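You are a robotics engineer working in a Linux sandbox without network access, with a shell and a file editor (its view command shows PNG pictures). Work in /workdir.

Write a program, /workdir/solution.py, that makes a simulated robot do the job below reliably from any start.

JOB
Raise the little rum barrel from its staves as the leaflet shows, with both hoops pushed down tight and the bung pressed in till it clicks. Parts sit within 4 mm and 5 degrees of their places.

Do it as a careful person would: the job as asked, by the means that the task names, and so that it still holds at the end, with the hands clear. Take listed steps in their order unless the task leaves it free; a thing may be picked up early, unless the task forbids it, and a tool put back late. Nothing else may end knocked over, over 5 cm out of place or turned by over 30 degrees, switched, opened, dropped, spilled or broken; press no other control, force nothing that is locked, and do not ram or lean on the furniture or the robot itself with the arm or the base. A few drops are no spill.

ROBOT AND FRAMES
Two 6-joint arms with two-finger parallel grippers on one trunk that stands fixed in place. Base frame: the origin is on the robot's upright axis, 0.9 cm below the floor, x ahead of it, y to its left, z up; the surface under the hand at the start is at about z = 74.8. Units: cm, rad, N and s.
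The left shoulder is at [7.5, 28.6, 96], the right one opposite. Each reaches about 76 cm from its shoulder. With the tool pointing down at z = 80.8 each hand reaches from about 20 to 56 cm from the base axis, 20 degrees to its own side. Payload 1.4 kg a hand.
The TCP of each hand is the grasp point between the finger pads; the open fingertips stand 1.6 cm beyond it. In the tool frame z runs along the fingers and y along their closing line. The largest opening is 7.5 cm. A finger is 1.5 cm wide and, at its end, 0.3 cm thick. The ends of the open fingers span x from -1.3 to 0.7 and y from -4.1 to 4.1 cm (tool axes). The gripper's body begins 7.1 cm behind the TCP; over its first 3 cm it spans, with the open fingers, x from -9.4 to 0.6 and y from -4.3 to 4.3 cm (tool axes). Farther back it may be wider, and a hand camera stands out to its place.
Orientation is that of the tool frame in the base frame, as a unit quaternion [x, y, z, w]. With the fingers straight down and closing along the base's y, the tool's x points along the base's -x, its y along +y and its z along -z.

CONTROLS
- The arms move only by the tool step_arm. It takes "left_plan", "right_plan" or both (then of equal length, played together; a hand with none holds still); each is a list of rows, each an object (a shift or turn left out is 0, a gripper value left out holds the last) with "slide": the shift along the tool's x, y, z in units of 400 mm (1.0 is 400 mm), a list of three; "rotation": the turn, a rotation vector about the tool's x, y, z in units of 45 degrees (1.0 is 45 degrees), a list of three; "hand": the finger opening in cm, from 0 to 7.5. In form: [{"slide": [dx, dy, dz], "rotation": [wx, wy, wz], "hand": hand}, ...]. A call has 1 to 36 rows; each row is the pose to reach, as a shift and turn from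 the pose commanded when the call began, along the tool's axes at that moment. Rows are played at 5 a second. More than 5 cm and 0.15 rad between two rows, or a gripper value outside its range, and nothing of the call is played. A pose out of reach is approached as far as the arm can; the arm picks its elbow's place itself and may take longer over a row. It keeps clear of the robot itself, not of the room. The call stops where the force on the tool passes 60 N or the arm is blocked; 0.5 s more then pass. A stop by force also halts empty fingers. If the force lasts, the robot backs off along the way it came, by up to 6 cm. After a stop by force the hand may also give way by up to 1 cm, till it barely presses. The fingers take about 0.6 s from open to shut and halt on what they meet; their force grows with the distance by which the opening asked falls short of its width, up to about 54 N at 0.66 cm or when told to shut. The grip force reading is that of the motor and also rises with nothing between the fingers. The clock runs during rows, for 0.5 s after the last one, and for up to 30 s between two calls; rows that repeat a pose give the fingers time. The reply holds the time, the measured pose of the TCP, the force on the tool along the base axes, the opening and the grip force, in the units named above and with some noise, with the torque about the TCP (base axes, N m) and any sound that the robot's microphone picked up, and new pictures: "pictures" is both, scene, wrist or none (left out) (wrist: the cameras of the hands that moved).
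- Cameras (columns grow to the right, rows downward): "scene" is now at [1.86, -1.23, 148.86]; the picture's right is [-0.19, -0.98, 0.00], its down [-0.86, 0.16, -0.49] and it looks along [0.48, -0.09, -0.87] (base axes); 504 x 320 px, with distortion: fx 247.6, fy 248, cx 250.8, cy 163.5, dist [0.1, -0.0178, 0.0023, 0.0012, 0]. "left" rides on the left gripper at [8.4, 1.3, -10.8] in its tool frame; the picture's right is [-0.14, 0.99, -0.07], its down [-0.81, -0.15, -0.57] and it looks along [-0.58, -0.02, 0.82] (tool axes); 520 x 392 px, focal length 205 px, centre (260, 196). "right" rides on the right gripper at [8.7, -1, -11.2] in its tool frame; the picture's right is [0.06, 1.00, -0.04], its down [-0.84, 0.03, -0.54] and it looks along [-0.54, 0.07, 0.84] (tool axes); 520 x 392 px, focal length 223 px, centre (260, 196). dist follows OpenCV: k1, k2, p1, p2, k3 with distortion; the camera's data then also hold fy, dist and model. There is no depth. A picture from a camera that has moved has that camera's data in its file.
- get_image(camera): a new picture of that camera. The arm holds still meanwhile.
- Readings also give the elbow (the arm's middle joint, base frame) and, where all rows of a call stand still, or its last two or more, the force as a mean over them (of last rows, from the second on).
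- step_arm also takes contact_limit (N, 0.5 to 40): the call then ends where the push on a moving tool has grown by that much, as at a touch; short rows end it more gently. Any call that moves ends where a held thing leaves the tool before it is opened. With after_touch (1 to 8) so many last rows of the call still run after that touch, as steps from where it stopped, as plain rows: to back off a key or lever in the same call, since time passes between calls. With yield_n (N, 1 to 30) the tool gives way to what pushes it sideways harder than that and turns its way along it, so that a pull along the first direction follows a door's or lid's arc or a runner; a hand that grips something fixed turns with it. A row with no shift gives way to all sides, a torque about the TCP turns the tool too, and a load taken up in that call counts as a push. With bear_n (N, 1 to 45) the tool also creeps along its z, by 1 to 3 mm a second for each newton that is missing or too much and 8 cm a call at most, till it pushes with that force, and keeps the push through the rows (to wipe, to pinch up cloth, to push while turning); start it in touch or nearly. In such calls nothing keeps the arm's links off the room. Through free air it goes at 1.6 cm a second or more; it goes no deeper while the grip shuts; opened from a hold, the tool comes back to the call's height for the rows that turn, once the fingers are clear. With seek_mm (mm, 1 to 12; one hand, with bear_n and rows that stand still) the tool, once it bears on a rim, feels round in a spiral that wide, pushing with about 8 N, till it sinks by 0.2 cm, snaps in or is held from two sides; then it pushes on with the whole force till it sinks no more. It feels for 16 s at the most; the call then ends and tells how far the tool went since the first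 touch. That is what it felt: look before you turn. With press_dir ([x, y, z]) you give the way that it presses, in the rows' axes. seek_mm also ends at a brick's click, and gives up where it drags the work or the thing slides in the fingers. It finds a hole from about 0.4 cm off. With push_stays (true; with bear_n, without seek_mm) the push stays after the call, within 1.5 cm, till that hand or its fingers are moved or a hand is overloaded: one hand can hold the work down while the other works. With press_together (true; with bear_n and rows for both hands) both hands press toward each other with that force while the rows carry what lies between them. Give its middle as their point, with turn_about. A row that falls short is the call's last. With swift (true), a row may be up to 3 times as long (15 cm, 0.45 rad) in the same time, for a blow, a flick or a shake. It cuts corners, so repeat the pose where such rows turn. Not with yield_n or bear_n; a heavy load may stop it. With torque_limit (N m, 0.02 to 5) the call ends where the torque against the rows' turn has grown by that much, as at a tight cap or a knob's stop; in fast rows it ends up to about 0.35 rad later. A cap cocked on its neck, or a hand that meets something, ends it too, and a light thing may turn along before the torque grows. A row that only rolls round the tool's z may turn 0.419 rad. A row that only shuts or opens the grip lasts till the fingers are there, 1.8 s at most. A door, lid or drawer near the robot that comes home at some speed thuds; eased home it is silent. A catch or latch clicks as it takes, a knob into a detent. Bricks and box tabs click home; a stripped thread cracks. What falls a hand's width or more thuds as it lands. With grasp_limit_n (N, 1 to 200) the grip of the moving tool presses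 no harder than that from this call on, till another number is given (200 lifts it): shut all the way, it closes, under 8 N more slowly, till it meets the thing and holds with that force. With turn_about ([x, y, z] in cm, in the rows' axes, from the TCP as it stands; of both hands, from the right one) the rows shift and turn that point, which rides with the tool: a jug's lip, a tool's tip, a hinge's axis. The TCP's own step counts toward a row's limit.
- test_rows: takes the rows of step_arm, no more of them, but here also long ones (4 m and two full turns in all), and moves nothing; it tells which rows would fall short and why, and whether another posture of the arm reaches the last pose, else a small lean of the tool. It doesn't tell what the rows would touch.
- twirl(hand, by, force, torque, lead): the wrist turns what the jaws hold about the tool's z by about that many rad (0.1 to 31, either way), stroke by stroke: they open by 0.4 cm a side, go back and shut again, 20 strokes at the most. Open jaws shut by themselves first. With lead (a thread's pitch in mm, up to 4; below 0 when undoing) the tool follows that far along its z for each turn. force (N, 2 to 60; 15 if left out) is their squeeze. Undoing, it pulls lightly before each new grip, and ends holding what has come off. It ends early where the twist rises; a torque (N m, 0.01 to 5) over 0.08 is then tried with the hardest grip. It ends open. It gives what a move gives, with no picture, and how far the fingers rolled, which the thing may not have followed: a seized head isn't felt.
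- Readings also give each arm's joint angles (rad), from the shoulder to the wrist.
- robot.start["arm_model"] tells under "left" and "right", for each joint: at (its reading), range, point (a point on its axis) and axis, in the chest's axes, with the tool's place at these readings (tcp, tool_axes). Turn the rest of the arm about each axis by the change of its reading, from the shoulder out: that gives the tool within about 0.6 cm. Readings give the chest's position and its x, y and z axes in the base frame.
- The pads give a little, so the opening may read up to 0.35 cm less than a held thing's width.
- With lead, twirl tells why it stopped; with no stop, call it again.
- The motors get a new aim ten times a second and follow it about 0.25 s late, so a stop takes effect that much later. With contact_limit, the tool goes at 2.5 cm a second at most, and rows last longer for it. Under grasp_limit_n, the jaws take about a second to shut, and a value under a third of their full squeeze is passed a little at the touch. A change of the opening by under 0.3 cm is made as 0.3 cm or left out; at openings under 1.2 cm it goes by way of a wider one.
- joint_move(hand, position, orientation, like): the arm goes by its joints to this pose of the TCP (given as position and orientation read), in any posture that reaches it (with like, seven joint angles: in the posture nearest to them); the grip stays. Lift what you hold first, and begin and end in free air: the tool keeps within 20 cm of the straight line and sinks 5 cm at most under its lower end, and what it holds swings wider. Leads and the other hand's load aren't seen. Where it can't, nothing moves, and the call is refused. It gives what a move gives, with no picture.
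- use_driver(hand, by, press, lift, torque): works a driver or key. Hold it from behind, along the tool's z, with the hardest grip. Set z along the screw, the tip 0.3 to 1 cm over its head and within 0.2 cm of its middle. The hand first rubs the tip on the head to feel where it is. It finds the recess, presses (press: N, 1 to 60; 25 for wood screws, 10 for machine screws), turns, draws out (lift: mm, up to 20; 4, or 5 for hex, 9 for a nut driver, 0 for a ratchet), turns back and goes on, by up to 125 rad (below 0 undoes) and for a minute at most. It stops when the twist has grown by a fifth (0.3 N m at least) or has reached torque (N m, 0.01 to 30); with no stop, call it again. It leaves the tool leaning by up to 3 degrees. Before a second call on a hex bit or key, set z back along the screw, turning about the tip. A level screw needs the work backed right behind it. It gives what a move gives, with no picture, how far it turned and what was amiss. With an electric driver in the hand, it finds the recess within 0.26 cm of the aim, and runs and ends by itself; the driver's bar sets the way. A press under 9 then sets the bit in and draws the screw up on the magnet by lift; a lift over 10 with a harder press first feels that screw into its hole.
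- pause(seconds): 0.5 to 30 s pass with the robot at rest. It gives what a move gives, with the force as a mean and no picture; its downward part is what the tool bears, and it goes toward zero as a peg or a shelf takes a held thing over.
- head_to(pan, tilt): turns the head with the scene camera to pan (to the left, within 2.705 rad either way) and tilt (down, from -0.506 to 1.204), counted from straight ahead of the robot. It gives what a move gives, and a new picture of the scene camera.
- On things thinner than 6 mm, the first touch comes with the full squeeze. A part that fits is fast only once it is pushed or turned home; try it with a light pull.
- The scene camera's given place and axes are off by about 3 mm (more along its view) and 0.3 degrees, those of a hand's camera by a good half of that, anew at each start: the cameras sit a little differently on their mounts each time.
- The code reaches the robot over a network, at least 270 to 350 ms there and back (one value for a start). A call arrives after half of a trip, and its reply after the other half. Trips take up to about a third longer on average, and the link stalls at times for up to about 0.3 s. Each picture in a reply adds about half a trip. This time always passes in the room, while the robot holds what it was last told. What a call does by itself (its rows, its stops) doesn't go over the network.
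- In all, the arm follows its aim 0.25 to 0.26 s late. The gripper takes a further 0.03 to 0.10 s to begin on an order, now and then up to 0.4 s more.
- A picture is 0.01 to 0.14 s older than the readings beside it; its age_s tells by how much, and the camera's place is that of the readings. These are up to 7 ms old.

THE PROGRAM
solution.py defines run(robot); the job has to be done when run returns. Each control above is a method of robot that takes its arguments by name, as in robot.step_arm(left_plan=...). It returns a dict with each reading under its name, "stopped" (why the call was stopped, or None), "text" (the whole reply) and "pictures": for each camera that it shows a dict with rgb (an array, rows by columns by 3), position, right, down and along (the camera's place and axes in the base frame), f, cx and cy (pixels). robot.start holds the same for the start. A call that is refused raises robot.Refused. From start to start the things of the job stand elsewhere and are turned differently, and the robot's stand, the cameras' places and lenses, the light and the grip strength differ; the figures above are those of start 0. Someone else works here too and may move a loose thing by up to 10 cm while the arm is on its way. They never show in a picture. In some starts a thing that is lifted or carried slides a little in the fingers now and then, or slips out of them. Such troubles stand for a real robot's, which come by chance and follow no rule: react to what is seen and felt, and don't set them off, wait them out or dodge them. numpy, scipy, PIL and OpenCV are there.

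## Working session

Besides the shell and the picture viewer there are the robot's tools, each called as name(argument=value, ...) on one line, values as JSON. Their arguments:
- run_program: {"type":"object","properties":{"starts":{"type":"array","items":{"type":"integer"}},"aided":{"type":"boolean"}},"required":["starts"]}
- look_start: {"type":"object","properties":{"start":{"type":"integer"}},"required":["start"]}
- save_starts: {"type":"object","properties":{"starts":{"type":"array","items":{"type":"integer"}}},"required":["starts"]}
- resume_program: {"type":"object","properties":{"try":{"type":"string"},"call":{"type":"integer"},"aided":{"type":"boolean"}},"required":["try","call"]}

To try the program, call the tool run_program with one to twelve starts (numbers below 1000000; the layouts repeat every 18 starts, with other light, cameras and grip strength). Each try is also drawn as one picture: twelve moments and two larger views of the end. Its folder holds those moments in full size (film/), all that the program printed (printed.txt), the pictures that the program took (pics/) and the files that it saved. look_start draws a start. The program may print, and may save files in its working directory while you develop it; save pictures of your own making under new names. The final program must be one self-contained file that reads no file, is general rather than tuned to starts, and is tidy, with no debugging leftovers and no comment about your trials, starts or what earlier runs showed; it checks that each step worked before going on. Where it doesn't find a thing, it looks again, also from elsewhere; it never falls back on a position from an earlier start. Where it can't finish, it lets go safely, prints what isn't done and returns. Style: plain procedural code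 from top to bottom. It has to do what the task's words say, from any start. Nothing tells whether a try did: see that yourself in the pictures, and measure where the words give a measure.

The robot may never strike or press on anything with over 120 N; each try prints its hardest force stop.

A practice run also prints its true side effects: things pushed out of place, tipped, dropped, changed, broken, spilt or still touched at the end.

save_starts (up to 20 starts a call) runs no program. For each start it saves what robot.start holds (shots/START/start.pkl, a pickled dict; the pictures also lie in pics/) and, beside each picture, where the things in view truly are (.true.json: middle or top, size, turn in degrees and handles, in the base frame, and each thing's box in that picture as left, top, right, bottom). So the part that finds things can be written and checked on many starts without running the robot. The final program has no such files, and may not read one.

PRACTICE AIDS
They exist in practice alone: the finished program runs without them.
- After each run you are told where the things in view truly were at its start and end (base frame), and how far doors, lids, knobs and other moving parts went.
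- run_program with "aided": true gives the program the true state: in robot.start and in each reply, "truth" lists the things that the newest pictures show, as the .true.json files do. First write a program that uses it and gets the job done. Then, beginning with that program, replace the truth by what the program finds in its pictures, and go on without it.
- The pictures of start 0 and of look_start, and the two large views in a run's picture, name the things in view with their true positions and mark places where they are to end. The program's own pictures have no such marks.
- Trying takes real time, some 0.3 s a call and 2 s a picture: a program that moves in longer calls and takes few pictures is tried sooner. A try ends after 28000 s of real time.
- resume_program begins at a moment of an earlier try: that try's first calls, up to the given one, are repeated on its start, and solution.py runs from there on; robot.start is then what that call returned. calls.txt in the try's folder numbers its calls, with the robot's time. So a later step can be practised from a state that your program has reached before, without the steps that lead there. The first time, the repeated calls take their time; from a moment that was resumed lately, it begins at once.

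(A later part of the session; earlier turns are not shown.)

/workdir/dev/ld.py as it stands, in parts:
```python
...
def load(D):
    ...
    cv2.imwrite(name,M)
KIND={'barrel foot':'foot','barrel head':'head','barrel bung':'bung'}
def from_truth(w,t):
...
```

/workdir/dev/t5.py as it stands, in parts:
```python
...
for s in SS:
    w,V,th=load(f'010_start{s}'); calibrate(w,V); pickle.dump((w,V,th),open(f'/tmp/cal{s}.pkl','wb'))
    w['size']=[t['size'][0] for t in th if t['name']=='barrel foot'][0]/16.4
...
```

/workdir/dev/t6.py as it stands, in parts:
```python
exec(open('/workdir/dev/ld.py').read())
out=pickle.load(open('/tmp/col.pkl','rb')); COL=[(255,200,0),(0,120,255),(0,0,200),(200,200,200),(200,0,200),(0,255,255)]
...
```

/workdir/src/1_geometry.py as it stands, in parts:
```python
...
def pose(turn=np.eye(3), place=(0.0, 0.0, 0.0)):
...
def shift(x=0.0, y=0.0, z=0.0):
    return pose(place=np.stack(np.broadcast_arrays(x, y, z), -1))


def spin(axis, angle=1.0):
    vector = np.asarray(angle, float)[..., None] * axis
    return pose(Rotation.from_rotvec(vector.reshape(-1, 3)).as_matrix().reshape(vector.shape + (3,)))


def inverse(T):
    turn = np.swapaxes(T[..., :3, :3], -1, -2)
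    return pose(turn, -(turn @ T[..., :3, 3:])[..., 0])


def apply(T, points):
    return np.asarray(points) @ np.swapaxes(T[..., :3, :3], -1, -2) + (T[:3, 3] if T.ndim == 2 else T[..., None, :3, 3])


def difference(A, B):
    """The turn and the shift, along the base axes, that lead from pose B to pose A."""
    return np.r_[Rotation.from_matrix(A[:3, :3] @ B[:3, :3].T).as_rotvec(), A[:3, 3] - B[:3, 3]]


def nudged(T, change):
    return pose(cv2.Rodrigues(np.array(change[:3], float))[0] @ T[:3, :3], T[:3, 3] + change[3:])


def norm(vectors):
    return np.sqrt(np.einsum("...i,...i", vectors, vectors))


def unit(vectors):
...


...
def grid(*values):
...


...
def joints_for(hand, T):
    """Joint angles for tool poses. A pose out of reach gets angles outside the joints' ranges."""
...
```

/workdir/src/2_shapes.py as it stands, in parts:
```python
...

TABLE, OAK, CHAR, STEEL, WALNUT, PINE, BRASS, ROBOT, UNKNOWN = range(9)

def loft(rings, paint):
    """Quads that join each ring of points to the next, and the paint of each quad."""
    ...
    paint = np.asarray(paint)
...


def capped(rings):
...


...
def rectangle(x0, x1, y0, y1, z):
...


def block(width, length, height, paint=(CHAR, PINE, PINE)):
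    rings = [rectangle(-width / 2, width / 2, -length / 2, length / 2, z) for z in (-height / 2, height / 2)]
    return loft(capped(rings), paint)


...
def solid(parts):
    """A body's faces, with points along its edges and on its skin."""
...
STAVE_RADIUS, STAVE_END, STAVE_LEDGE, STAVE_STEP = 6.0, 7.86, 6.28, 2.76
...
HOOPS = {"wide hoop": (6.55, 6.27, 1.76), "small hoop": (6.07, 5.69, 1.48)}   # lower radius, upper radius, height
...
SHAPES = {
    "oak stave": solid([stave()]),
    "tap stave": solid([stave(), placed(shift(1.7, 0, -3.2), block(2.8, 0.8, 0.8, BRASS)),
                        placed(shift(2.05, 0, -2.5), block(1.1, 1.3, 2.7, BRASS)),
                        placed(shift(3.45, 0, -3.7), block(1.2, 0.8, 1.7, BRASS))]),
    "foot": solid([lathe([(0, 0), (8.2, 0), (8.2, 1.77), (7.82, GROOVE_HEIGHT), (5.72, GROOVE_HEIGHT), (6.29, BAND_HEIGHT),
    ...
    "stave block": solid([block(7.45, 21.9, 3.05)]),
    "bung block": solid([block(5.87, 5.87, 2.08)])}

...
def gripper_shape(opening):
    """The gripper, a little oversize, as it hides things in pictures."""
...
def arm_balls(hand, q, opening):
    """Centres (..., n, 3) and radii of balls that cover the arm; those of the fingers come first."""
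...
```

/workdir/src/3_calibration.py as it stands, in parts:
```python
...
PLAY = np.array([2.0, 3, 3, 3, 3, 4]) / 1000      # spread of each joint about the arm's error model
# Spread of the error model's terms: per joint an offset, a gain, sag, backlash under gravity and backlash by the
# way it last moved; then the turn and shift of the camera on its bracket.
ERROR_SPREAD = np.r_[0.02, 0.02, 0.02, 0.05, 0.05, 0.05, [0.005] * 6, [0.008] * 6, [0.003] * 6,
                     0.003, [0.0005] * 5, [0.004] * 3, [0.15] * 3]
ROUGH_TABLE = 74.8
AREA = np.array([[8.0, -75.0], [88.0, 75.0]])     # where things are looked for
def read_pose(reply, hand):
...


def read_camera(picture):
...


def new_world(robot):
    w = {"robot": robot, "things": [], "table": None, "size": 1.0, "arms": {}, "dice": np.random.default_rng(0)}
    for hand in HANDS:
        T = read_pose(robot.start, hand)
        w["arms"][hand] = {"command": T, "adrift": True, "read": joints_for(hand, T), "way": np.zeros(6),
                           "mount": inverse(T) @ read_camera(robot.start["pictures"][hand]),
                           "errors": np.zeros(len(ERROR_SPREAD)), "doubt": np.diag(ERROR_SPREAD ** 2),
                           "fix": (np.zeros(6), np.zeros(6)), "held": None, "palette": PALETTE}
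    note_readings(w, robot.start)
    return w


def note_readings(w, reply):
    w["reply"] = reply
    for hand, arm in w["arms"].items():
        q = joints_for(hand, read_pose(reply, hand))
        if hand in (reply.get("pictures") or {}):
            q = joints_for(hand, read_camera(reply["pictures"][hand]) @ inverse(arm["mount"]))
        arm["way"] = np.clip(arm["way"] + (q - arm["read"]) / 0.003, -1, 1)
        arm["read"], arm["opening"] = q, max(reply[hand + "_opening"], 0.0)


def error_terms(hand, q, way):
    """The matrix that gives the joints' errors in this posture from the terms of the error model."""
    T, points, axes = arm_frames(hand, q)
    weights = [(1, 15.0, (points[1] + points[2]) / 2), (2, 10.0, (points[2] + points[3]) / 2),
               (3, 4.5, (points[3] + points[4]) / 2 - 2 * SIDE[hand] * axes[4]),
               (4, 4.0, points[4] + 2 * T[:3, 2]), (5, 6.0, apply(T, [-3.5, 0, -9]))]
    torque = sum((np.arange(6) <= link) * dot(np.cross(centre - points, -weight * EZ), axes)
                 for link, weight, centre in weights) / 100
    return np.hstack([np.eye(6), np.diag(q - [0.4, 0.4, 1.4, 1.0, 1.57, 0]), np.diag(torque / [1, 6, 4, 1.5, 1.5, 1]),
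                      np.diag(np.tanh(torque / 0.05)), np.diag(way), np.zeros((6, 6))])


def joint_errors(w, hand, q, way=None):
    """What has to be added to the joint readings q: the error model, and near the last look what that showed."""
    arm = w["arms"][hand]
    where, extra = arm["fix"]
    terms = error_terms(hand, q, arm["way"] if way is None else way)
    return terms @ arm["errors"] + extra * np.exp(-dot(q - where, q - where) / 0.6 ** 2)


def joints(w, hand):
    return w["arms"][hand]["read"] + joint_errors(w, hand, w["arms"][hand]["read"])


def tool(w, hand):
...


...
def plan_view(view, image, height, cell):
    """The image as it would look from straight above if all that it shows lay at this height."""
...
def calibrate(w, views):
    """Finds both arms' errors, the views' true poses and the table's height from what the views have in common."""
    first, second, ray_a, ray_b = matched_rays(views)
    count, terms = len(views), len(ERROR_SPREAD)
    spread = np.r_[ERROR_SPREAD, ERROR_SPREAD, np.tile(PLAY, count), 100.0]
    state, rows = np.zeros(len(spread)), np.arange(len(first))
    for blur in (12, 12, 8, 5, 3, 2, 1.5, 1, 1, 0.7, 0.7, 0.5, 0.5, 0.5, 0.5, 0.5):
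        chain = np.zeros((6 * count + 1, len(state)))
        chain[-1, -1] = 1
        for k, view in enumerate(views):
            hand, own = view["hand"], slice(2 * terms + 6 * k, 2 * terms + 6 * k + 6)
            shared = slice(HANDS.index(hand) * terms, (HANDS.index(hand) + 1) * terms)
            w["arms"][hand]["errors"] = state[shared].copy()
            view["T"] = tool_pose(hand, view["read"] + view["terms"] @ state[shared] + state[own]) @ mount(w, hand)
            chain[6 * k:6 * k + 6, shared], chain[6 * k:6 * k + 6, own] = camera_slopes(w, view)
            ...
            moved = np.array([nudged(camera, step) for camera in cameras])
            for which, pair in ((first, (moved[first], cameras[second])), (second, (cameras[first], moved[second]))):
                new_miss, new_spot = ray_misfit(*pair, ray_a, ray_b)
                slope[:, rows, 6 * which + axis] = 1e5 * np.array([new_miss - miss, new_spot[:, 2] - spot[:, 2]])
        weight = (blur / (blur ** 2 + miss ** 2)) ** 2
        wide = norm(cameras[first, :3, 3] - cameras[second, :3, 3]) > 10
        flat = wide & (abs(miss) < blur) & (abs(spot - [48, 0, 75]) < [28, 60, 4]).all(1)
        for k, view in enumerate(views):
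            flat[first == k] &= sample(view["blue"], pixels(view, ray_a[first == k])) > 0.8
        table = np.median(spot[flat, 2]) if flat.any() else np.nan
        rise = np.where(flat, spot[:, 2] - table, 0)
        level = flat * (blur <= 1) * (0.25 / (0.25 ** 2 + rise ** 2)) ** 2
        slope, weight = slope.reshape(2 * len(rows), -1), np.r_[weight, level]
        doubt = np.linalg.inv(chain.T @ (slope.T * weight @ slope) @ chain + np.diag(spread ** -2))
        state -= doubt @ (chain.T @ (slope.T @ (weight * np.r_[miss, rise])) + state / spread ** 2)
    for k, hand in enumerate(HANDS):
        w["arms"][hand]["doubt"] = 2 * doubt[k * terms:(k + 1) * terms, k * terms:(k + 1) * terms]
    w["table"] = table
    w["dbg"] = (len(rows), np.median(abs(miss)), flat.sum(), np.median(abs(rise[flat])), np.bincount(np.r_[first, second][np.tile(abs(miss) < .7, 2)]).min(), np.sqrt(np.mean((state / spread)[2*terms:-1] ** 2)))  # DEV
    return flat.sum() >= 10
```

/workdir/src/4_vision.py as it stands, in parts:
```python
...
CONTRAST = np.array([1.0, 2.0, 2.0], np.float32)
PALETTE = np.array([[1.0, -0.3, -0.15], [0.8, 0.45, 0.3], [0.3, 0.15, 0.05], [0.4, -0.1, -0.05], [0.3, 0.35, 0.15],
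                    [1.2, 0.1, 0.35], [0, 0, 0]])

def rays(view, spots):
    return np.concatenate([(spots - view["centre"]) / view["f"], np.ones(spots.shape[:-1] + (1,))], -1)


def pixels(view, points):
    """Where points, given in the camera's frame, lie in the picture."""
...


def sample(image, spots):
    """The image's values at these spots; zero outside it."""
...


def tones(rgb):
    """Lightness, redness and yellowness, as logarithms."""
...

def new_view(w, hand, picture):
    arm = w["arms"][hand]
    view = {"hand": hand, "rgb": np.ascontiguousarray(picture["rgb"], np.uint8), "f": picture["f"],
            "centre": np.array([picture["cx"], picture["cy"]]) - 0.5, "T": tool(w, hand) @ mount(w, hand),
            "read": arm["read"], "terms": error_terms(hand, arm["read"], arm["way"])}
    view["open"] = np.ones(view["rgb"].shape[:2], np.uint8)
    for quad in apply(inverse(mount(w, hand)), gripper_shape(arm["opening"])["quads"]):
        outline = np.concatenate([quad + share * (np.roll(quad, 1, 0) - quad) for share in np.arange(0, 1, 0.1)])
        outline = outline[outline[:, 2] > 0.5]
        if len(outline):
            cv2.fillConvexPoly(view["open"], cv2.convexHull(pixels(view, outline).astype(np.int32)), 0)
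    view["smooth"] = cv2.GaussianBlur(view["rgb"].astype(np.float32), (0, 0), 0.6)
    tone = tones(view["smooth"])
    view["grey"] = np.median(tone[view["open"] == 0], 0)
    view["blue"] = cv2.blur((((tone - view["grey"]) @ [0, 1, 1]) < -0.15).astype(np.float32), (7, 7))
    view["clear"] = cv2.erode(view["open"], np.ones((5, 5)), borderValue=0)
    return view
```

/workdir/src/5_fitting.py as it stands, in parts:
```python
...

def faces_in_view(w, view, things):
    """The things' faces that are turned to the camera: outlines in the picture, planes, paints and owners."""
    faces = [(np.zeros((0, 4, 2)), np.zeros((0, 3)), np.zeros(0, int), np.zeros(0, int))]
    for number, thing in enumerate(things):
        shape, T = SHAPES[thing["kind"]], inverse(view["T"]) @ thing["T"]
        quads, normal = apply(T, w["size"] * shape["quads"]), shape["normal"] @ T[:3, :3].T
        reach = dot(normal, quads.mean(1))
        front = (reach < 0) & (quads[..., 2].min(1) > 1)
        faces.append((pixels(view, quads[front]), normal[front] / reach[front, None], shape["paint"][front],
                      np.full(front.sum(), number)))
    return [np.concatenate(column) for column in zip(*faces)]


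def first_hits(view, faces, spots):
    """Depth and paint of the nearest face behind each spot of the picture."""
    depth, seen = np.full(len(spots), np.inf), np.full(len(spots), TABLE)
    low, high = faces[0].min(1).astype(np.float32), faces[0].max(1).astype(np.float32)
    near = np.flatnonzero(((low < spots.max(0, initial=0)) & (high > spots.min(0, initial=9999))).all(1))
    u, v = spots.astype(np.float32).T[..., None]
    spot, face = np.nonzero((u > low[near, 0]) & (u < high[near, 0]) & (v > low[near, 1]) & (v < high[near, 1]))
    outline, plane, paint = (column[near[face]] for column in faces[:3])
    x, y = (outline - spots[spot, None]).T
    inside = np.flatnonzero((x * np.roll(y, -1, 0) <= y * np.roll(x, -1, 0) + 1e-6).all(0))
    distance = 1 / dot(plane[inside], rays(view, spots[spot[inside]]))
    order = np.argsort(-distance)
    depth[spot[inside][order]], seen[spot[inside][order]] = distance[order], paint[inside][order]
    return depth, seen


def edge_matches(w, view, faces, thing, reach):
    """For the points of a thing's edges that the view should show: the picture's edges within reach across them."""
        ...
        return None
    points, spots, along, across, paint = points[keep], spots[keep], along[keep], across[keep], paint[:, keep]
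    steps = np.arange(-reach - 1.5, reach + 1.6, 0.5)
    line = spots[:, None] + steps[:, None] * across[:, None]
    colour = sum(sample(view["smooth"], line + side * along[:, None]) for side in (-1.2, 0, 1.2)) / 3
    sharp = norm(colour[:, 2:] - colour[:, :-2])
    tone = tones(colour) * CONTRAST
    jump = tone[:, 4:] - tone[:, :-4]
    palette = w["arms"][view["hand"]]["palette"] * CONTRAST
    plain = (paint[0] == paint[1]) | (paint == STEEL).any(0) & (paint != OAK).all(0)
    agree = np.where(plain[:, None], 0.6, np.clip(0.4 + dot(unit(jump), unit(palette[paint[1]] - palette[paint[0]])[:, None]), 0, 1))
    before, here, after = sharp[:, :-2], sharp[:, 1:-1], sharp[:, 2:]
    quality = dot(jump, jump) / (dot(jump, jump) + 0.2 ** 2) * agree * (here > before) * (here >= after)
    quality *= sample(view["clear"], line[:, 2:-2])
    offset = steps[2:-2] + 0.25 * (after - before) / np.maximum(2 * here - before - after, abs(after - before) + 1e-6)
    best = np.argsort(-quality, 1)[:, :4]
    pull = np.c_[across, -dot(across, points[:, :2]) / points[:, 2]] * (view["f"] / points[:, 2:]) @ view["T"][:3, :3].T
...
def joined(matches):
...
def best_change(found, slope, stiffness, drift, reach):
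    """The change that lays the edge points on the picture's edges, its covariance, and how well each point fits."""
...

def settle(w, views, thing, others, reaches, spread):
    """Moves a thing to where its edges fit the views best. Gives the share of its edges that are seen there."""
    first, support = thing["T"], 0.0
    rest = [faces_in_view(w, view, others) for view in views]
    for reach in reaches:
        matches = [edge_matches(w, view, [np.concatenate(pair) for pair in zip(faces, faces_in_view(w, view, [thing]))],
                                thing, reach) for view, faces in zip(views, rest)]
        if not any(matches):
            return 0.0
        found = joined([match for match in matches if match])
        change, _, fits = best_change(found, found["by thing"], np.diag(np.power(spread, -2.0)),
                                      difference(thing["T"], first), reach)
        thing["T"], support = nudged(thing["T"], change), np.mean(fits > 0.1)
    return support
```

View /workdir/pics/m.png

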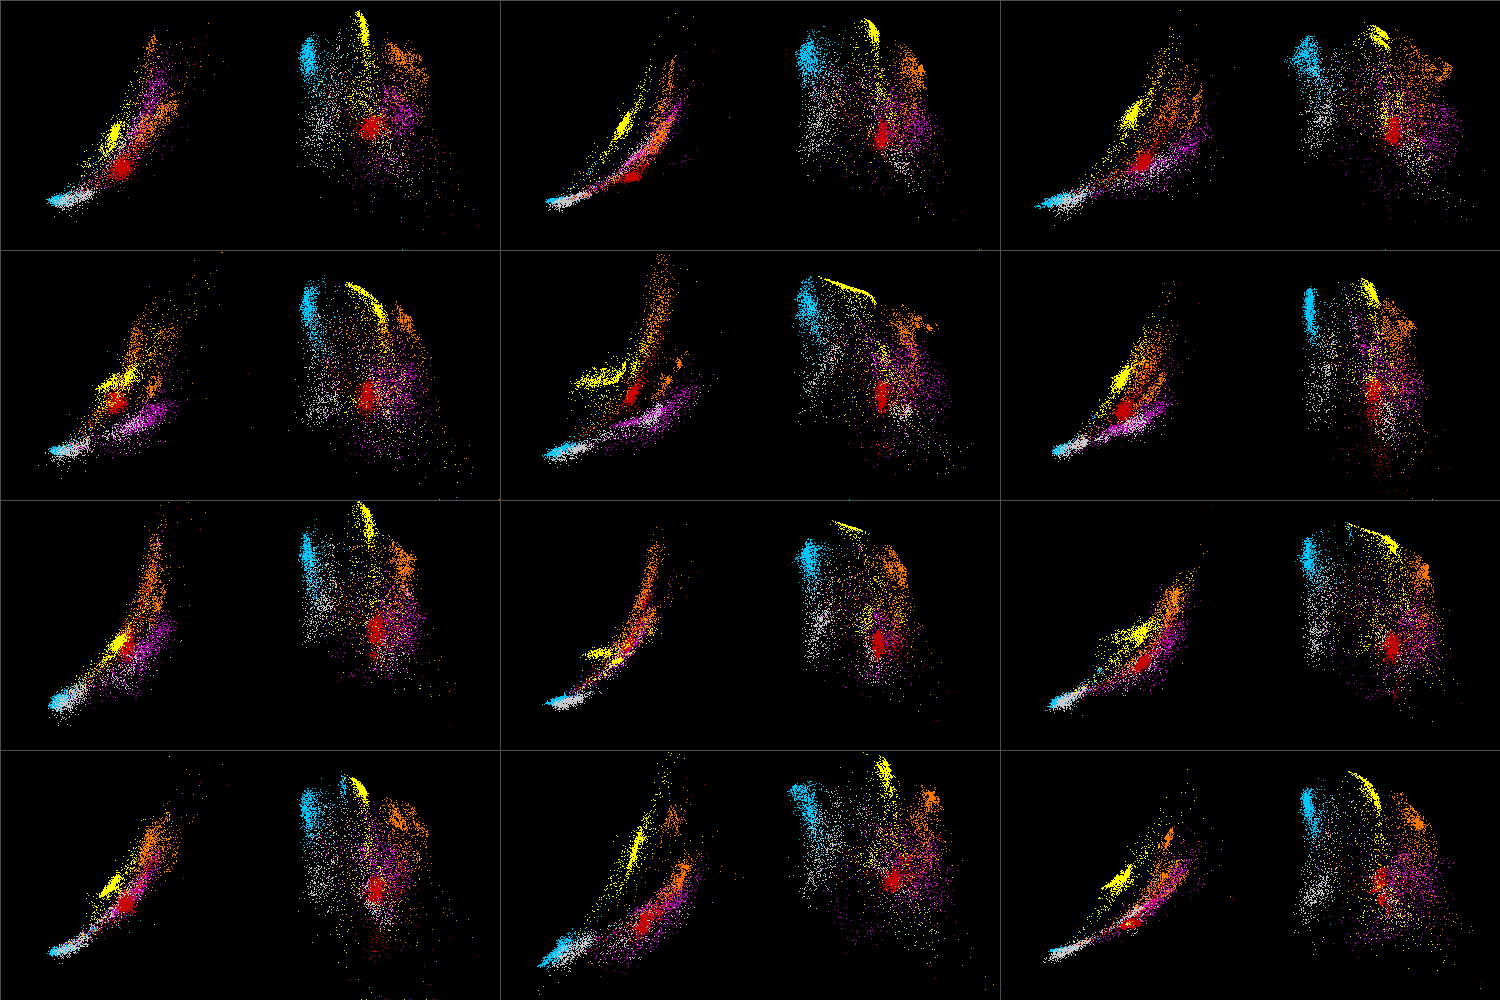

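```bash
cd /workdir && python3 - <<'E'
s=open('src/2_shapes.py').read()
s=s.replace("TABLE, OAK, CHAR, STEEL, WALNUT, PINE, BRASS, ROBOT, UNKNOWN = range(9)","TABLE, OAK, CHAR, STEEL, WALNUT, PINE, PAPER, BRASS, ROBOT = range(9)")
s=s.replace('''    "bung block": solid([block(5.87, 5.87, 2.08)])}''','''    "bung block": solid([block(5.87, 5.87, 2.08)]),
    "leaflet": solid([loft(capped([rectangle(0.72 * z, 0.72 * z + 0.5, -20, 20, z) for z in np.linspace(0, 25, 6)]), PAPER)])}''')
s=s.replace("paint=(CHAR, PINE, PINE)","paint=PINE")
open('src/2_shapes.py','w').write(s)

s=open('src/3_calibration.py').read()
s=s.replace('''# way it last moved; then the turn and shift of the camera on its bracket.''','''# way it last moved, and its play at this moment; then the turn and shift of the camera on its bracket.''')
s=s.replace("0.003, [0.0005] * 5, [0.004] * 3, [0.15] * 3]","0.003, [0.0005] * 5, PLAY, [0.004] * 3, [0.15] * 3]\nPLAY_TERMS = np.arange(30, 36)\nARM_TERMS = {\"left\": np.arange(0, 42), \"right\": np.arange(42, 84)}      # places in the world's covariance\nSIZE_TERM = 84")
a=s.index('def new_world'); b=s.index('def error_terms')
s=s[:a]+'''def new_world(robot):
    """All that the program believes about the arms and the things, with one covariance over all of it."""
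    things = [{"kind": kind, "T": None, "terms": SIZE_TERM + 1 + 6 * number + np.arange(6), "seat": None}
              for number, kind in enumerate(KINDS)]
    w = {"robot": robot, "things": things, "size": 1.0, "arms": {}, "dice": np.random.default_rng(0),
         "doubt": np.diag(np.r_[ERROR_SPREAD, ERROR_SPREAD, 0.008, np.ones(6 * len(things))] ** 2)}
    for hand in HANDS:
        T = read_pose(robot.start, hand)
        w["arms"][hand] = {"command": T, "adrift": True, "read": joints_for(hand, T), "way": np.zeros(6), "held": None,
                           "mount": inverse(T) @ read_camera(robot.start["pictures"][hand]),
                           "errors": np.zeros(len(ERROR_SPREAD))}
    note_readings(w, robot.start)
    return w


def forget(w, terms, spread, kept=0.0):
    w["doubt"][terms] *= kept
    w["doubt"][:, terms] *= kept
    w["doubt"][terms, terms] += np.square(spread)


def note_readings(w, reply):
    w["reply"] = reply
    for hand, arm in w["arms"].items():
        q = joints_for(hand, read_pose(reply, hand))
        if hand in (reply.get("pictures") or {}):
            q = joints_for(hand, read_camera(reply["pictures"][hand]) @ inverse(arm["mount"]))
        kept = np.exp(-norm(q - arm["read"]) / 0.5 - min(norm(q - arm["read"]) / 0.1, 0.15))
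        forget(w, ARM_TERMS[hand][PLAY_TERMS], PLAY * np.sqrt(1.02 - kept ** 2), kept)
        arm["errors"][PLAY_TERMS] *= kept
        arm["way"] = np.clip(arm["way"] + (q - arm["read"]) / 0.003, -1, 1)
        arm["read"], arm["opening"] = q, max(reply[hand + "_opening"], 0.0)
    carry_along(w)


def carry_along(w):
    for hand, arm in w["arms"].items():
        if arm["held"]:
            arm["held"]["T"] = tool(w, hand) @ arm["grip"]


'''+s[b:]
s=s.replace("np.diag(way), np.zeros((6, 6))])","np.diag(way), np.eye(6), np.zeros((6, 6))])")
a=s.index('def joint_errors'); b=s.index('def joints(')
s=s[:a]+'''def joint_errors(w, hand, q, way=None):
    """What has to be added to the joint readings q."""
    arm = w["arms"][hand]
    return error_terms(hand, q, arm["way"] if way is None else way) @ arm["errors"]


'''+s[b:]
s=s.replace('''    state, rows = np.zeros(len(spread)), np.arange(len(first))
''','''    spread[PLAY_TERMS] = spread[terms + PLAY_TERMS] = 1e-5
    state, rows = np.zeros(len(spread)), np.arange(len(first))
''')
a=s.index('    for k, hand in enumerate(HANDS):\n        w["arms"][hand]["doubt"]'); b=s.index('    return flat.sum()')
s=s[:a]+'''    w["doubt"][:SIZE_TERM, :SIZE_TERM] = 2 * doubt[:SIZE_TERM, :SIZE_TERM]
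    w["table"] = table
'''+s[b:]
s=s.replace('''sample(view["blue"], pixels(view, ray_a[first == k])) > 0.8''','''sample(blue[k], pixels(view, ray_a[first == k])) > 0''')
s=s.replace('''    count, terms = len(views), len(ERROR_SPREAD)
''','''    blue = [bluish(view) for view in views]
    count, terms = len(views), len(ERROR_SPREAD)
''')
open('src/3_calibration.py','w').write(s)

s=open('src/4_vision.py').read()
a=s.index('PALETTE ='); b=s.index('def rays')
s=s[:a]+'''# Each paint's tones, counted from those of the table, and their spread.
PALETTE, PALETTE_SPREAD = np.array([[[-0.03, 0.00, 0.00], [0.20, 0.05, 0.05]], [[-0.25, 0.45, 0.43], [0.27, 0.07, 0.20]],
                                    [[-0.78, 0.33, 0.20], [0.18, 0.06, 0.12]], [[-0.65, 0.09, 0.02], [0.28, 0.06, 0.05]],
                                    [[-0.68, 0.40, 0.22], [0.27, 0.09, 0.14]], [[0.12, 0.28, 0.36], [0.28, 0.07, 0.12]],
                                    [[0.25, 0.22, 0.12], [0.25, 0.07, 0.06]]], np.float32).transpose(1, 0, 2)


'''+s[b:]
a=s.index('    tone = tones(view["smooth"])')
s=s[:a]+'''    view["clear"] = cv2.erode(view["open"], np.ones((5, 5)), borderValue=0)
    other = OTHER[hand]
    centres, radii = arm_balls(other, joints(w, other), 0)
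    for centre, radius in zip(apply(inverse(view["T"]), centres[-13:]), radii[-13:]):
        if centre[2] > radius:
            ball = pixels(view, centre + radius * unit(np.transpose(grid(*[[-1, -0.4, 0.4, 1]] * 3))))
            cv2.fillConvexPoly(view["clear"], cv2.convexHull(ball.astype(np.int32)), 0)
    view["other hand"] = turned_faces(view, gripper_shape(w["arms"][other]["opening"]), tool(w, other), 1.0)
    return view


def bluish(view):
    """Where the picture is bluer than the grey gripper in it."""
    tone = tones(view["smooth"])
    warmth = (tone - np.median(tone[view["open"] == 0], 0)) @ [0, 1, 1]
    return (cv2.blur((warmth < -0.12).astype(np.float32), (7, 7)) > 0.8).astype(np.uint8) * view["open"]


def likeness(w, view):
    """For each pixel and paint, from 0 to 255: how much the pixel looks like that paint."""
    if "like" not in view:
        tone = tones(view["smooth"]) - w["arms"][view["hand"]]["table tone"]
        like = np.array([np.exp(-0.3 * dot(*[(tone - mean) / spread] * 2)) for mean, spread in zip(PALETTE, PALETTE_SPREAD)])
        view["like"] = (255 * like / (like.max(0) + 0.03)).astype(np.uint8)
    return view["like"]
'''
open('src/4_vision.py','w').write(s)

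s=open('src/5_fitting.py').read()
a=s.index('def faces_in_view'); b=s.index('def first_hits')
s=s[:a]+'''def turned_faces(view, shape, T, size):
    """A body's faces that are turned to the camera: their outlines in the picture, planes and paints."""
    T = inverse(view["T"]) @ T
    quads, normal = apply(T, size * shape["quads"].reshape(-1, 3)).reshape(-1, 4, 3), shape["normal"] @ T[:3, :3].T
    reach = dot(normal, quads[:, 0] + quads[:, 2]) / 2
    front = (reach < 0) & (quads[..., 2].min(1) > 1)
    return pixels(view, quads[front]), normal[front] / reach[front, None], shape["paint"][front]


def faces_in_view(w, view, things, more=None):
    faces = [turned_faces(view, SHAPES[thing["kind"]], thing["T"], w["size"]) for thing in things]
    return [np.concatenate(column) for column in zip(more or view["other hand"], *faces)]


'''+s[b:]
s=s.replace("for column in faces[:3])","for column in faces)").replace('''    palette = w["arms"][view["hand"]]["palette"] * CONTRAST''','''    palette = PALETTE * CONTRAST''')
a=s.index('def settle')
s=s[:a]+'''def support(found, fits):
    """The share of a thing's edges that the pictures show where they should be; faint edges count less."""
    weight = np.where(found["plain"], 0.25, 1.0)
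    return dot(weight, np.minimum(fits / 0.4, 1)) / (weight.sum() + 1)


def settle(w, views, thing, others, reaches, spread, size_spread=1e-6):
    """Moves a thing to where its edges fit the views best, and gives their support there."""
    first, share = thing["T"], 0.0
    rest = [faces_in_view(w, view, others) for view in views]
    for reach in reaches:
        matches = [edge_matches(w, view, faces_in_view(w, view, [thing], faces), thing, reach)
                   for view, faces in zip(views, rest)]
        if not any(matches):
            return 0.0
        found = joined([match for match in matches if match])
        change, _, fits = best_change(found, np.c_[found["by thing"], found["by size"]],
                                      np.diag(np.r_[spread, size_spread] ** -2), np.r_[difference(thing["T"], first), 0], reach)
        thing["T"], share = nudged(thing["T"], change[:6]), support(found, fits)
        w["size"] *= 1 + change[6]
    return share
'''
open('src/5_fitting.py','w').write(s)

open('src/6_finding.py','w').write('''

# ---------------------------------------------------------------- finding the things

STAVES = ("oak stave", "tap stave")
KINDS = (["foot", "leaflet"] + ["stave block"] * 2 + ["head"] + ["oak stave"] * 8
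         + ["bung block", "wide hoop", "small hoop", "bung"])
SYMMETRY = {"foot": 8, "head": 8, "bung block": 4, "stave block": 2, "wide hoop": 36, "small hoop": 36, "bung": 36}
END_FOR_END = spin(EX, np.pi)
CELL = 0.5
LEVEL, ANY_WAY = np.array([0.01, 0.01, 0.15, 0.7, 0.7, 0.15]), np.array([0.2, 0.2, 0.12, 0.7, 0.7, 0.6])


def known(w, *but):
    return [thing for thing in w["things"] if thing["T"] is not None and not any(thing is other for other in but)]


def the(w, kind):
    return next(thing for thing in w["things"] if thing["kind"] == kind)


def skin(w, thing):
    return apply(thing["T"], w["size"] * SHAPES[thing["kind"]]["skin"])


def find_table(w, views):
    """Notes the table's tone in each camera, and for each cell of the plan how far inside the table's edge it is."""
    for hand, arm in w["arms"].items():
        seen = [plan_view(view, tones(view["smooth"]), w["table"], 1.0)[plan_view(view, bluish(view), w["table"], 1.0) > 0]
                for view in views if view["hand"] == hand]
        arm["table tone"] = np.median(np.concatenate(seen), 0)
    bare = layer(views, [likeness(w, view)[TABLE] * view["clear"] for view in views], w["table"]) > 0.4
    _, patches, facts, _ = cv2.connectedComponentsWithStats(cv2.morphologyEx(bare.astype(np.uint8), cv2.MORPH_OPEN, np.ones((3, 3))))
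    top = np.zeros(bare.shape, np.uint8)
    cv2.fillConvexPoly(top, cv2.convexHull(cv2.findNonZero(np.uint8((patches > 0) & (facts[patches, -1] > 300)))), 1)
    w["inside"] = CELL * (cv2.distanceTransform(top, cv2.DIST_L2, 5) - cv2.distanceTransform(1 - top, cv2.DIST_L2, 5))


def inside_table(w, points):
    return sample(w["inside"] + 99, (points[..., 1::-1] - AREA[0, ::-1]) / CELL) - 99


def layer(views, images, height):
    """The mean, from 0 to 1, of what the views' images show at each cell of the plan at this height."""
    total, count = sum(plan_view(view, cv2.merge([image, 255 * view["clear"]]), height, CELL).astype(np.float32)
                       for view, image in zip(views, images)).transpose(2, 0, 1)
    return total / (count + 100)


def unexplained(w, view, things):
    """The view's likeness to each paint, faded where these things account for what it shows."""
    like = likeness(w, view) * view["clear"]
    outlines, planes, paints = faces_in_view(w, view, things)
    painted = np.zeros(like.shape[1:], np.uint8)
    for face in np.argsort(dot(planes, rays(view, outlines.mean(1)))):
        cv2.fillConvexPoly(painted, np.round(outlines[face]).astype(np.int32), int(paints[face]))
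    fitting = (np.take_along_axis(like, np.minimum(painted, PAPER)[None], 0)[0] > 60) | (painted >= PAPER)
    done = cv2.morphologyEx(np.uint8(fitting & (painted != TABLE)), cv2.MORPH_CLOSE, np.ones((5, 5))) > 0
    like[:, done] = np.minimum(like[:, done], 60)
    return like


def probes(w, kind, turn, count):
    """Points on the side of a thing that is up when it is turned so, with their normals, paints and weights."""
    shape = SHAPES[kind]
    normal, paint = shape["normal"][shape["skin face"]], shape["paint"][shape["skin face"]]
    usable = (paint < BRASS) & (True if turn is None else normal @ turn[2] > 0.1)
    paints = np.unique(paint[usable])
    picks = [w["dice"].choice(np.flatnonzero(usable & (paint == one)), count // len(paints)) for one in paints]
    weight = np.concatenate([np.full(len(pick), np.sqrt(np.sum(usable & (paint == one)))) for one, pick in zip(paints, picks)])
    picks = np.concatenate(picks)
    return w["size"] * shape["skin"][picks], normal[picks], paint[picks], weight / weight.sum()


def attitudes(kind):
    """The ways in which such a thing may lie: its turn, and how far above the table."""
    if kind in STAVES:
        return [(spin(EY, np.pi / 2 + pitch) @ spin(EZ, roll), lift) for roll in (0, -0.6, 0.6, -1.4, 1.4, np.pi)
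                for pitch, lift in ((0, 0), (0, 1.5), (0, 3), (0.2, 0), (0.2, 1.5), (0.4, 0))]
    if kind.endswith("block"):
        return [(pose(), 0), (spin(EY, np.pi / 2), 0)]
    if kind == "bung":
        return [(pose(), 0), (spin(EY, np.pi / 2), 0), (spin(EY, np.pi), 0)]
    return [(pose(), 0)]


def rough_places(w, views, images, kind, count):
    """The poses on the table at which the colours in all views agree best with such a thing."""
    paints = [paint for paint in np.unique(SHAPES[kind]["paint"]) if paint < BRASS]
    heights = np.arange(0, 8.5, 0.75)
    volume = np.pad([[layer(views, [image[paint] for image in images], w["table"] + height) for height in heights]
                     for paint in paints], ((0, 0), (0, 0), (60, 60), (60, 60)))
    steps = np.array(volume.strides) // volume.itemsize
    likely = cv2.dilate(volume.max((0, 1))[60:-60, 60:-60], np.ones((27, 27) if kind in HOOPS else (7, 7))) > 0.4
    cells = np.argwhere(likely & (w["inside"] > -1))
    cells = cells[(cells % (1 if SYMMETRY.get(kind, 1) > 8 else 2) == 0).all(1)]
    best, poses = np.zeros(len(cells)), np.zeros((len(cells), 4, 4))
    for attitude, lift in attitudes(kind):
        body = apply(attitude, w["size"] * SHAPES[kind]["skin"])
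        points, _, paint, weight = probes(w, kind, attitude[:3, :3], 120 if kind == "leaflet" else 36)
        points = apply(attitude, points)
        beside = np.repeat(points, 8, 0) + 2 * unit(w["dice"].normal(size=(8 * len(points), 3)) * [1, 1, 0])
        beside = w["dice"].choice(beside[cKDTree(body[:, :2]).query(beside[:, :2])[0] > 0.6], len(points) // 2)
        points, weight = np.r_[points, beside], np.r_[weight, np.full(len(beside), -0.6 / len(beside))]
        paint = np.searchsorted(paints, np.r_[paint, np.full(len(beside), paint[weight.argmax()])])
        low = points[:, 2] + lift - body[:, 2].min() < heights[-1]
        points, paint, weight = points[low], paint[low], weight[low] / weight[low].clip(0).sum()
        for yaw in np.arange(0, 2 * np.pi / (SYMMETRY.get(kind, 1) if attitude[2, 2] ** 2 > 0.9 else 1) - 0.01, np.pi / 18):
            T = shift(0, 0, lift - body[:, 2].min()) @ spin(EZ, yaw)
            x, y, z = np.round(apply(T, points) / [CELL, CELL, heights[1]]).astype(int).T
            score = volume.ravel()[((cells + 60) @ steps[2:])[:, None] + np.c_[paint, z, x, y] @ steps] @ weight.astype(np.float32)
            poses[score > best], best = T @ attitude, np.maximum(score, best)
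    poses[:, :3, 3] += np.c_[AREA[0] + CELL * cells, np.full(len(cells), w["table"])]
    places = []
    while len(places) < count and best.max(initial=0) > 0.15:
        places.append(poses[best.argmax()])
        best[norm(cells - cells[best.argmax()]) * CELL < 3] = 0
    return places


def colour_scores(views, images, poses, probe):
    """For each pose, from 0 to 1: how well the pictures show the paints that a thing would show there."""
    points, normals, paint, weight = probe
    points, normals = apply(poses, points).astype(np.float32), (normals @ poses[:, :3, :3].transpose(0, 2, 1)).astype(np.float32)
    total, count = 0, 0.05
    for view, image in zip(views, images):
        sight = points - view["T"][:3, 3].astype(np.float32)
        u, v = np.moveaxis(np.clip(pixels(view, sight @ view["T"][:3, :3].astype(np.float32)) + 0.5, 0,
                                   np.array(image.shape[:0:-1]) - 1).astype(int), -1, 0)
        shown = np.maximum(-dot(unit(sight), normals), 0)
        total += (shown * np.where(view["clear"][v, u], image[paint, v, u], 30)) @ weight / 255
        count += (shown * np.where(view["clear"][v, u], 1, 0.25)) @ weight
    return total / count


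def search_colours(w, views, images, thing, spread):
    """Moves a thing, by about this spread, to where its colours fit best. Gives that score."""
    probe = probes(w, thing["kind"], None, 160)
    middle, scatter = np.zeros(6), np.eye(6)
    for _ in range(7):
        tries = w["dice"].multivariate_normal(middle, scatter, 100)
        poses = pose(spin(tries[:, :3] * spread[:3])[:, :3, :3] @ thing["T"][:3, :3], thing["T"][:3, 3] + tries[:, 3:] * spread[3:])
        scores = colour_scores(views, images, poses, probe)
        good = tries[np.argsort(0.002 * dot(tries, tries) - scores)[:14]]
        middle, scatter = good.mean(0), 0.8 * (good - middle).T @ (good - middle) / len(good) + 0.1 * scatter
    thing["T"] = nudged(thing["T"], middle * spread)
    return scores.max()


def views_of(views, point, count):
    """The numbers of the views that show this place best."""
    around = point + 4 * np.transpose(grid([-1, 0, 1], [-1, 0, 1], [0]))
    merit = np.array([sample(view["clear"], pixels(view, apply(inverse(view["T"]), around))).mean()
                      / norm(view["T"][:3, 3] - point) for view in views])
    return [k for k in np.argsort(-merit)[:count] if merit[k] >= 0.3 * merit.max()]


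def overlap(w, thing, other):
    """The share of a thing's skin that lies on the other's."""
    return np.mean(cKDTree(skin(w, other)).query(skin(w, thing)[::5], distance_upper_bound=0.5)[0] < 0.5)


def try_place(w, views, images, kind, T, others, spread):
    """Fits such a thing from this rough pose on. Its merit tells how well colours and edges bear it out."""
    guess = {"kind": kind, "T": T}
    chosen = views_of(views, T[:3, 3], 7)
    views, images = [views[k] for k in chosen], [images[k] for k in chosen]
    guess["colour"] = search_colours(w, views, images, guess, spread)
    others = [other for other in others if norm(other["T"][:3, 3] - T[:3, 3]) < 25]
    guess["support"] = 1.0 if kind == "leaflet" else settle(w, views, guess, others, (6, 4, 2), spread)
    if kind in STAVES and guess["support"] > 0.4:
        turned = dict(guess, T=guess["T"] @ END_FOR_END)
        turned["support"] = settle(w, views, turned, others, (4, 2), spread)
        guess = max(guess, turned, key=lambda one: one["support"]) | {"margin": abs(guess["support"] - turned["support"])}
    guess["merit"] = guess["colour"] + guess["support"]
    return guess


def standing_places(w, views, images):
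    """Poses of staves that seem to stand in the slots of the blocks."""
    places, probe = [], probes(w, "oak stave", None, 160)
    for rack in known(w):
        if rack["kind"] == "stave block" and rack["T"][2, 2] > 0.9:
            for slot in w["size"] * np.array([-8.1, -2.7, 2.7, 8.1]):
                facing, lean, out = grid([-np.pi / 2, np.pi / 2], np.linspace(-0.2, 0.2, 5), [0.5, 1.1])
                poses = rack["T"] @ shift(0, slot, -1) @ spin(EZ, facing) @ spin(EY, lean) @ shift(out, 0, w["size"] * STAVE_END)
                scores = colour_scores(views, images, poses, probe)
                places += [poses[scores.argmax()]] if scores.max() > 0.45 else []
    return places


def find_things(w, views):
    """Looks in these views for all things whose place is not known."""
    for kind in list(dict.fromkeys(KINDS)) * 2:
        lost = [thing for thing in w["things"] if thing["T"] is None and thing["kind"].replace("tap", "oak") == kind]
        if not lost:
            continue
        images = [unexplained(w, view, known(w)) for view in views]
        places = rough_places(w, views, images, kind, len(lost) + 3)
        if kind in STAVES:
            places = standing_places(w, views, images) + places
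        guesses = []
        for T in places:
            if sum(guess["merit"] > 1.35 for guess in guesses) < len(lost):
                guess = try_place(w, views, images, kind, T, known(w), ANY_WAY if kind in STAVES else LEVEL)
                twins = [other for other in guesses + known(w) if overlap(w, guess, other) > 0.25]
                if all(guess["merit"] > twin.get("merit", np.inf) for twin in twins):
                    guesses = [other for other in guesses if not any(other is twin for twin in twins)] + [guess]
        guesses.sort(key=lambda guess: -guess["merit"])
        w["dbg"].append((kind, [(g["colour"], g["support"], g.get("margin", 0)) for g in guesses]))  # DEV
        for thing, guess in zip(lost, guesses):
            if guess["merit"] > 0.95:
                thing["T"] = guess["T"]
                forget(w, thing["terms"], [0.02] * 3 + [0.3] * 3)
                if kind == "foot":
                    settle(w, views, thing, [], (6, 4, 3, 2), LEVEL, 0.05)
''')
E
cat > dev/t7.py <<'E'
exec(open('/workdir/dev/ld.py').read())
import os
def getcal(s):
    f=f'/tmp/cal{s}.pkl'
    if not os.path.exists(f):
        w,V,th=load(glob.glob(f'/workdir/runs/01[01]_start{s}')[0].split('/')[-1]); calibrate(w,V); pickle.dump((w,V,th),open(f,'wb'))
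    return pickle.load(open(f,'rb'))
def check(w,th):
    K=[t for t in known(w) if t['kind']!='leaflet']; out=[]
    def mid(t):
        q=SHAPES[t['kind']]['quads'].reshape(-1,3); return apply(t['T'],w['size']*(q.min(0)+q.max(0))/2)
    P=np.array([mid(t) for t in K]); th=[t for t in th if t['name']!='leaflet']; Q=np.array([t['centre'] for t in th])
    same=np.array([[KIND.get(t['name'],t['name']).replace('tap','oak')==k['kind'].replace('tap','oak') for k in K] for t in th])
    for lim in (4,1.2,.6,.6):
        D=norm(Q[:,None]-P)+99*~same; j=D.argmin(1); ok=D.min(1)<lim
        R=Rotation.align_vectors(Q[ok]-Q[ok].mean(0),P[j[ok]]-P[j[ok]].mean(0))[0]; P=R.apply(P-P[j[ok]].mean(0))+Q[ok].mean(0)
    for t,d,k in zip(th,D.min(1),j):
        if d>.6: out.append('%s@%s t%d d%.1f'%(t['name'],t['centre'],t['tilt'],d))
        elif t['name'].endswith('stave'):
            y=K[k]['T'][:3,1]; a=(np.degrees(np.arctan2(y[1],y[0]))-t['yaw']+180)%360-180; tl=np.degrees(np.arccos(K[k]['T'][2,2]))
            if (abs(a)>20 and abs(y[2])<.7) or abs(tl-t['tilt'])>2.5 or K[k]['kind']!=t['name']: out.append('FLIP? %s@%s %d t%d/%d'%(t['name'],t['centre'],a,tl,t['tilt']))
    return out
if __name__=='__main__':
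  for s in map(int,sys.argv[2:]):
    w,V,th=getcal(s); t=time.time(); w['dbg']=[]; find_table(w,V); find_things(w,V)
    print(s,'%.0fs'%(time.time()-t),'size %.3f'%(w['size']*16.4/[t['size'][0] for t in th if t['name']=='barrel foot'][0]),check(w,th))
    if sys.argv[1]=='v': print('   ',' | '.join(k[:7]+' '+' '.join('%d/%d'%(100*g[0],100*g[1])+('/%d'%(100*g[2]) if g[2] else '') for g in G) for k,G in w['dbg']))
    for v in V: v.pop('like')
    pickle.dump((w,V,th),open(f'/tmp/det{s}.pkl','wb'))
E
rm /tmp/cal*.pkl; (python3 dev/t7.py v 0 1 2 5 8 9 > /tmp/a.txt 2>&1 & python3 dev/t7.py v 11 12 13 14 16 17 >/tmp/b.txt 2>&1; wait; cat /tmp/a.txt /tmp/b.txt)
```

```text
0 8s size 1.003 ['tap stave@[33.8, 2.0, 76.5] t93 d1.7', 'oak stave@[66.1, -0.8, 76.5] t101 d0.7', 'oak stave@[51.5, 4.9, 79.3] t90 d0.8', 'oak stave@[29.1, -19.0, 76.0] t91 d0.6', 'oak stave@[61.0, -9.5, 76.3] t85 d1.2', 'wide hoop@[42.7, 26.5, 75.7] t0 d78.5', 'small hoop@[49.0, -51.5, 75.6] t0 d79.2', 'barrel bung@[26.5, -44.4, 76.3] t0 d61.3', 'stave block@[48.5, -31.5, 76.5] t0 d0.9', 'stave block@[49.0, 4.5, 76.5] t0 d0.8']
    foot 29/18 37/7 | leaflet 75/100 | stave b 75/54 72/49 | head 72/55 67/15 | oak sta 87/73/0 88/71/2 82/71/1 83/70/0 83/68/5 77/70/2 86/58/4 81/62/10 | bung bl 88/51 | wide ho 72/66 77/51 | small h 61/31 61/9 42/14 | bung 89/35 83/26 63/46 | foot 52/48 | small h 73/44 63/11 43/11
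1 6s size 0.988 ['tap stave@[33.4, 28.7, 76.0] t91 d2.9', 'barrel bung@[24.3, -25.1, 75.8] t0 d0.8']
    foot 63/52 | leaflet 62/100 | stave b 80/92 43/76 | head 71/95 | oak sta 86/90/5 81/95/8 82/93/5 85/88/6 78/92/9 80/88/7 81/82/6 60/62/2 | bung bl 87/94 | wide ho 87/79 | small h 85/79 | bung 78/67
2 7s size 0.986 ['tap stave@[39.2, 1.9, 75.9] t91 d1.7', 'stave block@[48.5, 20.8, 77.4] t90 d3.3']
    foot 61/82 | leaflet 57/100 | stave b 75/98 49/60 | head 62/74 | oak sta 75/93/10 70/94/5 70/89/6 65/91/7 67/86/2 68/84/2 60/88/10 | bung bl 51/84 | wide ho 87/77 | small h 83/79 | bung 60/56 59/24 | oak sta 54/84/4
5 7s size 0.988 ['tap stave@[37.2, 26.1, 75.9] t91 d20.0']
    foot 67/56 45/9 | leaflet 72/100 | stave b 77/93 57/91 | head 64/86 | oak sta 83/89/8 81/90/6 78/90/2 79/89/3 80/84/4 79/82/5 75/78/6 66/23 | bung bl 58/89 | wide ho 88/74 | small h 80/81 | bung 74/53 58/48 55/40 69/19 | oak sta 56/19 51/10 38/12 13/26
8 6s size 0.992 ['tap stave@[62.1, 29.9, 77.2] t90 d1.6', 'barrel bung@[70.6, -5.7, 76.0] t0 d31.2']
    foot 62/62 30/12 | leaflet 66/100 | stave b 75/92 52/83 | head 68/95 | oak sta 79/97/7 81/92/8 79/92/4 81/90/9 79/90/4 73/93/5 74/91/10 | bung bl 81/94 | wide ho 86/80 | small h 87/83 | bung 82/32 50/63 62/30 | oak sta 58/90/31 56/47/4
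9 6s size 1.001 ['tap stave@[23.5, 33.8, 77.3] t85 d1.6', 'barrel bung@[36.4, 0.9, 76.1] t0 d0.8', 'stave block@[45.3, 29.5, 78.4] t90 d2.1']
    foot 64/84 | leaflet 60/100 | stave b 73/97 48/56 | head 69/76 | oak sta 85/94/10 83/94/6 80/88/5 85/82/24 79/82/6 76/80/9 73/79/4 | bung bl 76/92 | wide ho 86/77 | small h 64/85 | bung 78/72 | oak sta 66/81/9
11 5s size 0.988 ['tap stave@[35.2, 11.8, 82.8] t2 d1.8', 'oak stave@[48.9, -30.5, 76.0] t79 d1.4', 'barrel bung@[28.8, -38.7, 75.7] t0 d24.2']
    foot 66/82 | leaflet 68/100 | stave b 71/88 72/82 | head 74/94 | oak sta 82/97/3 83/93/6 81/87/4 78/90/6 67/93/5 66/86/2 68/80/6 76/39 81/9 | bung bl 85/96 | wide ho 85/83 | small h 77/75 | bung 88/35 65/45
12 6s size 0.993 ['tap stave@[67.7, 13.7, 77.6] t90 d1.6', 'barrel bung@[22.8, -30.4, 76.2] t0 d59.2']
    foot 55/42 28/11 | leaflet 64/100 | stave b 81/85 62/80 | head 66/91 | oak sta 83/94/4 80/95/3 79/86/4 73/89/5 71/87/0 73/83/5 67/89/6 68/87/7 | bung bl 44/77 31/6 | wide ho 87/83 | small h 83/66 | bung 79/44 66/18
13 7s size 0.992 ['tap stave@[56.9, 14.1, 74.2] t109 d1.6', 'barrel bung@[33.6, -26.3, 74.4] t0 d22.0', 'bung block@[31.3, -43.0, 74.0] t180 d105.5']
    foot 67/67 | leaflet 71/100 | stave b 71/92 51/81 | head 75/81 | oak sta 75/92/5 74/91/4 73/89/4 73/85/6 70/87/3 68/82/2 64/85/8 56/12 50/17 | bung bl 38/15 35/9 32/9 27/7 | wide ho 88/76 | small h 85/68 | bung 88/24 90/19 77/15 70/21 | oak sta 56/86/10 60/6 | bung bl 41/12
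14 7s size 0.988 ['tap stave@[51.5, 21.2, 82.8] t1 d16.5', 'barrel bung@[33.7, -22.5, 75.9] t0 d51.2']
    foot 61/43 35/14 41/8 30/17 | leaflet 72/100 | stave b 78/92 71/81 | head 71/86 | oak sta 85/95/7 83/87/8 77/92/10 80/88/6 75/92/6 75/83/6 67/75/5 61/14 56/17 | bung bl 86/97 | wide ho 76/74 | small h 77/83 | bung 83/44 68/33 | oak sta 61/20 58/14
16 5s size 0.997 ['tap stave@[26.1, 12.4, 76.5] t90 d16.6']
    foot 64/80 | leaflet 64/100 | stave b 59/69 45/79 55/11 44/9 | head 69/90 | oak sta 64/91/7 73/78/1 73/77/2 69/77/5 62/82/7 53/90/4 63/78/3 67/43/0 55/37 | bung bl 75/84 | wide ho 85/77 | small h 80/66 | bung 65/53
17 6s size 0.992 ['tap stave@[33.7, 23.1, 76.8] t90 d1.9', 'barrel bung@[31.5, -26.8, 75.2] t0 d0.9', 'stave block@[47.4, -21.7, 75.4] t0 d2.2']
    foot 62/44 46/6 | leaflet 71/100 | stave b 72/91 56/62 | head 61/65 60/12 | oak sta 80/94/9 85/88/6 82/90/3 85/86/0 77/92/5 72/83/6 74/79/4 71/81/7 | bung bl 78/96 | wide ho 87/84 | small h 87/79 | bung 73/68
```

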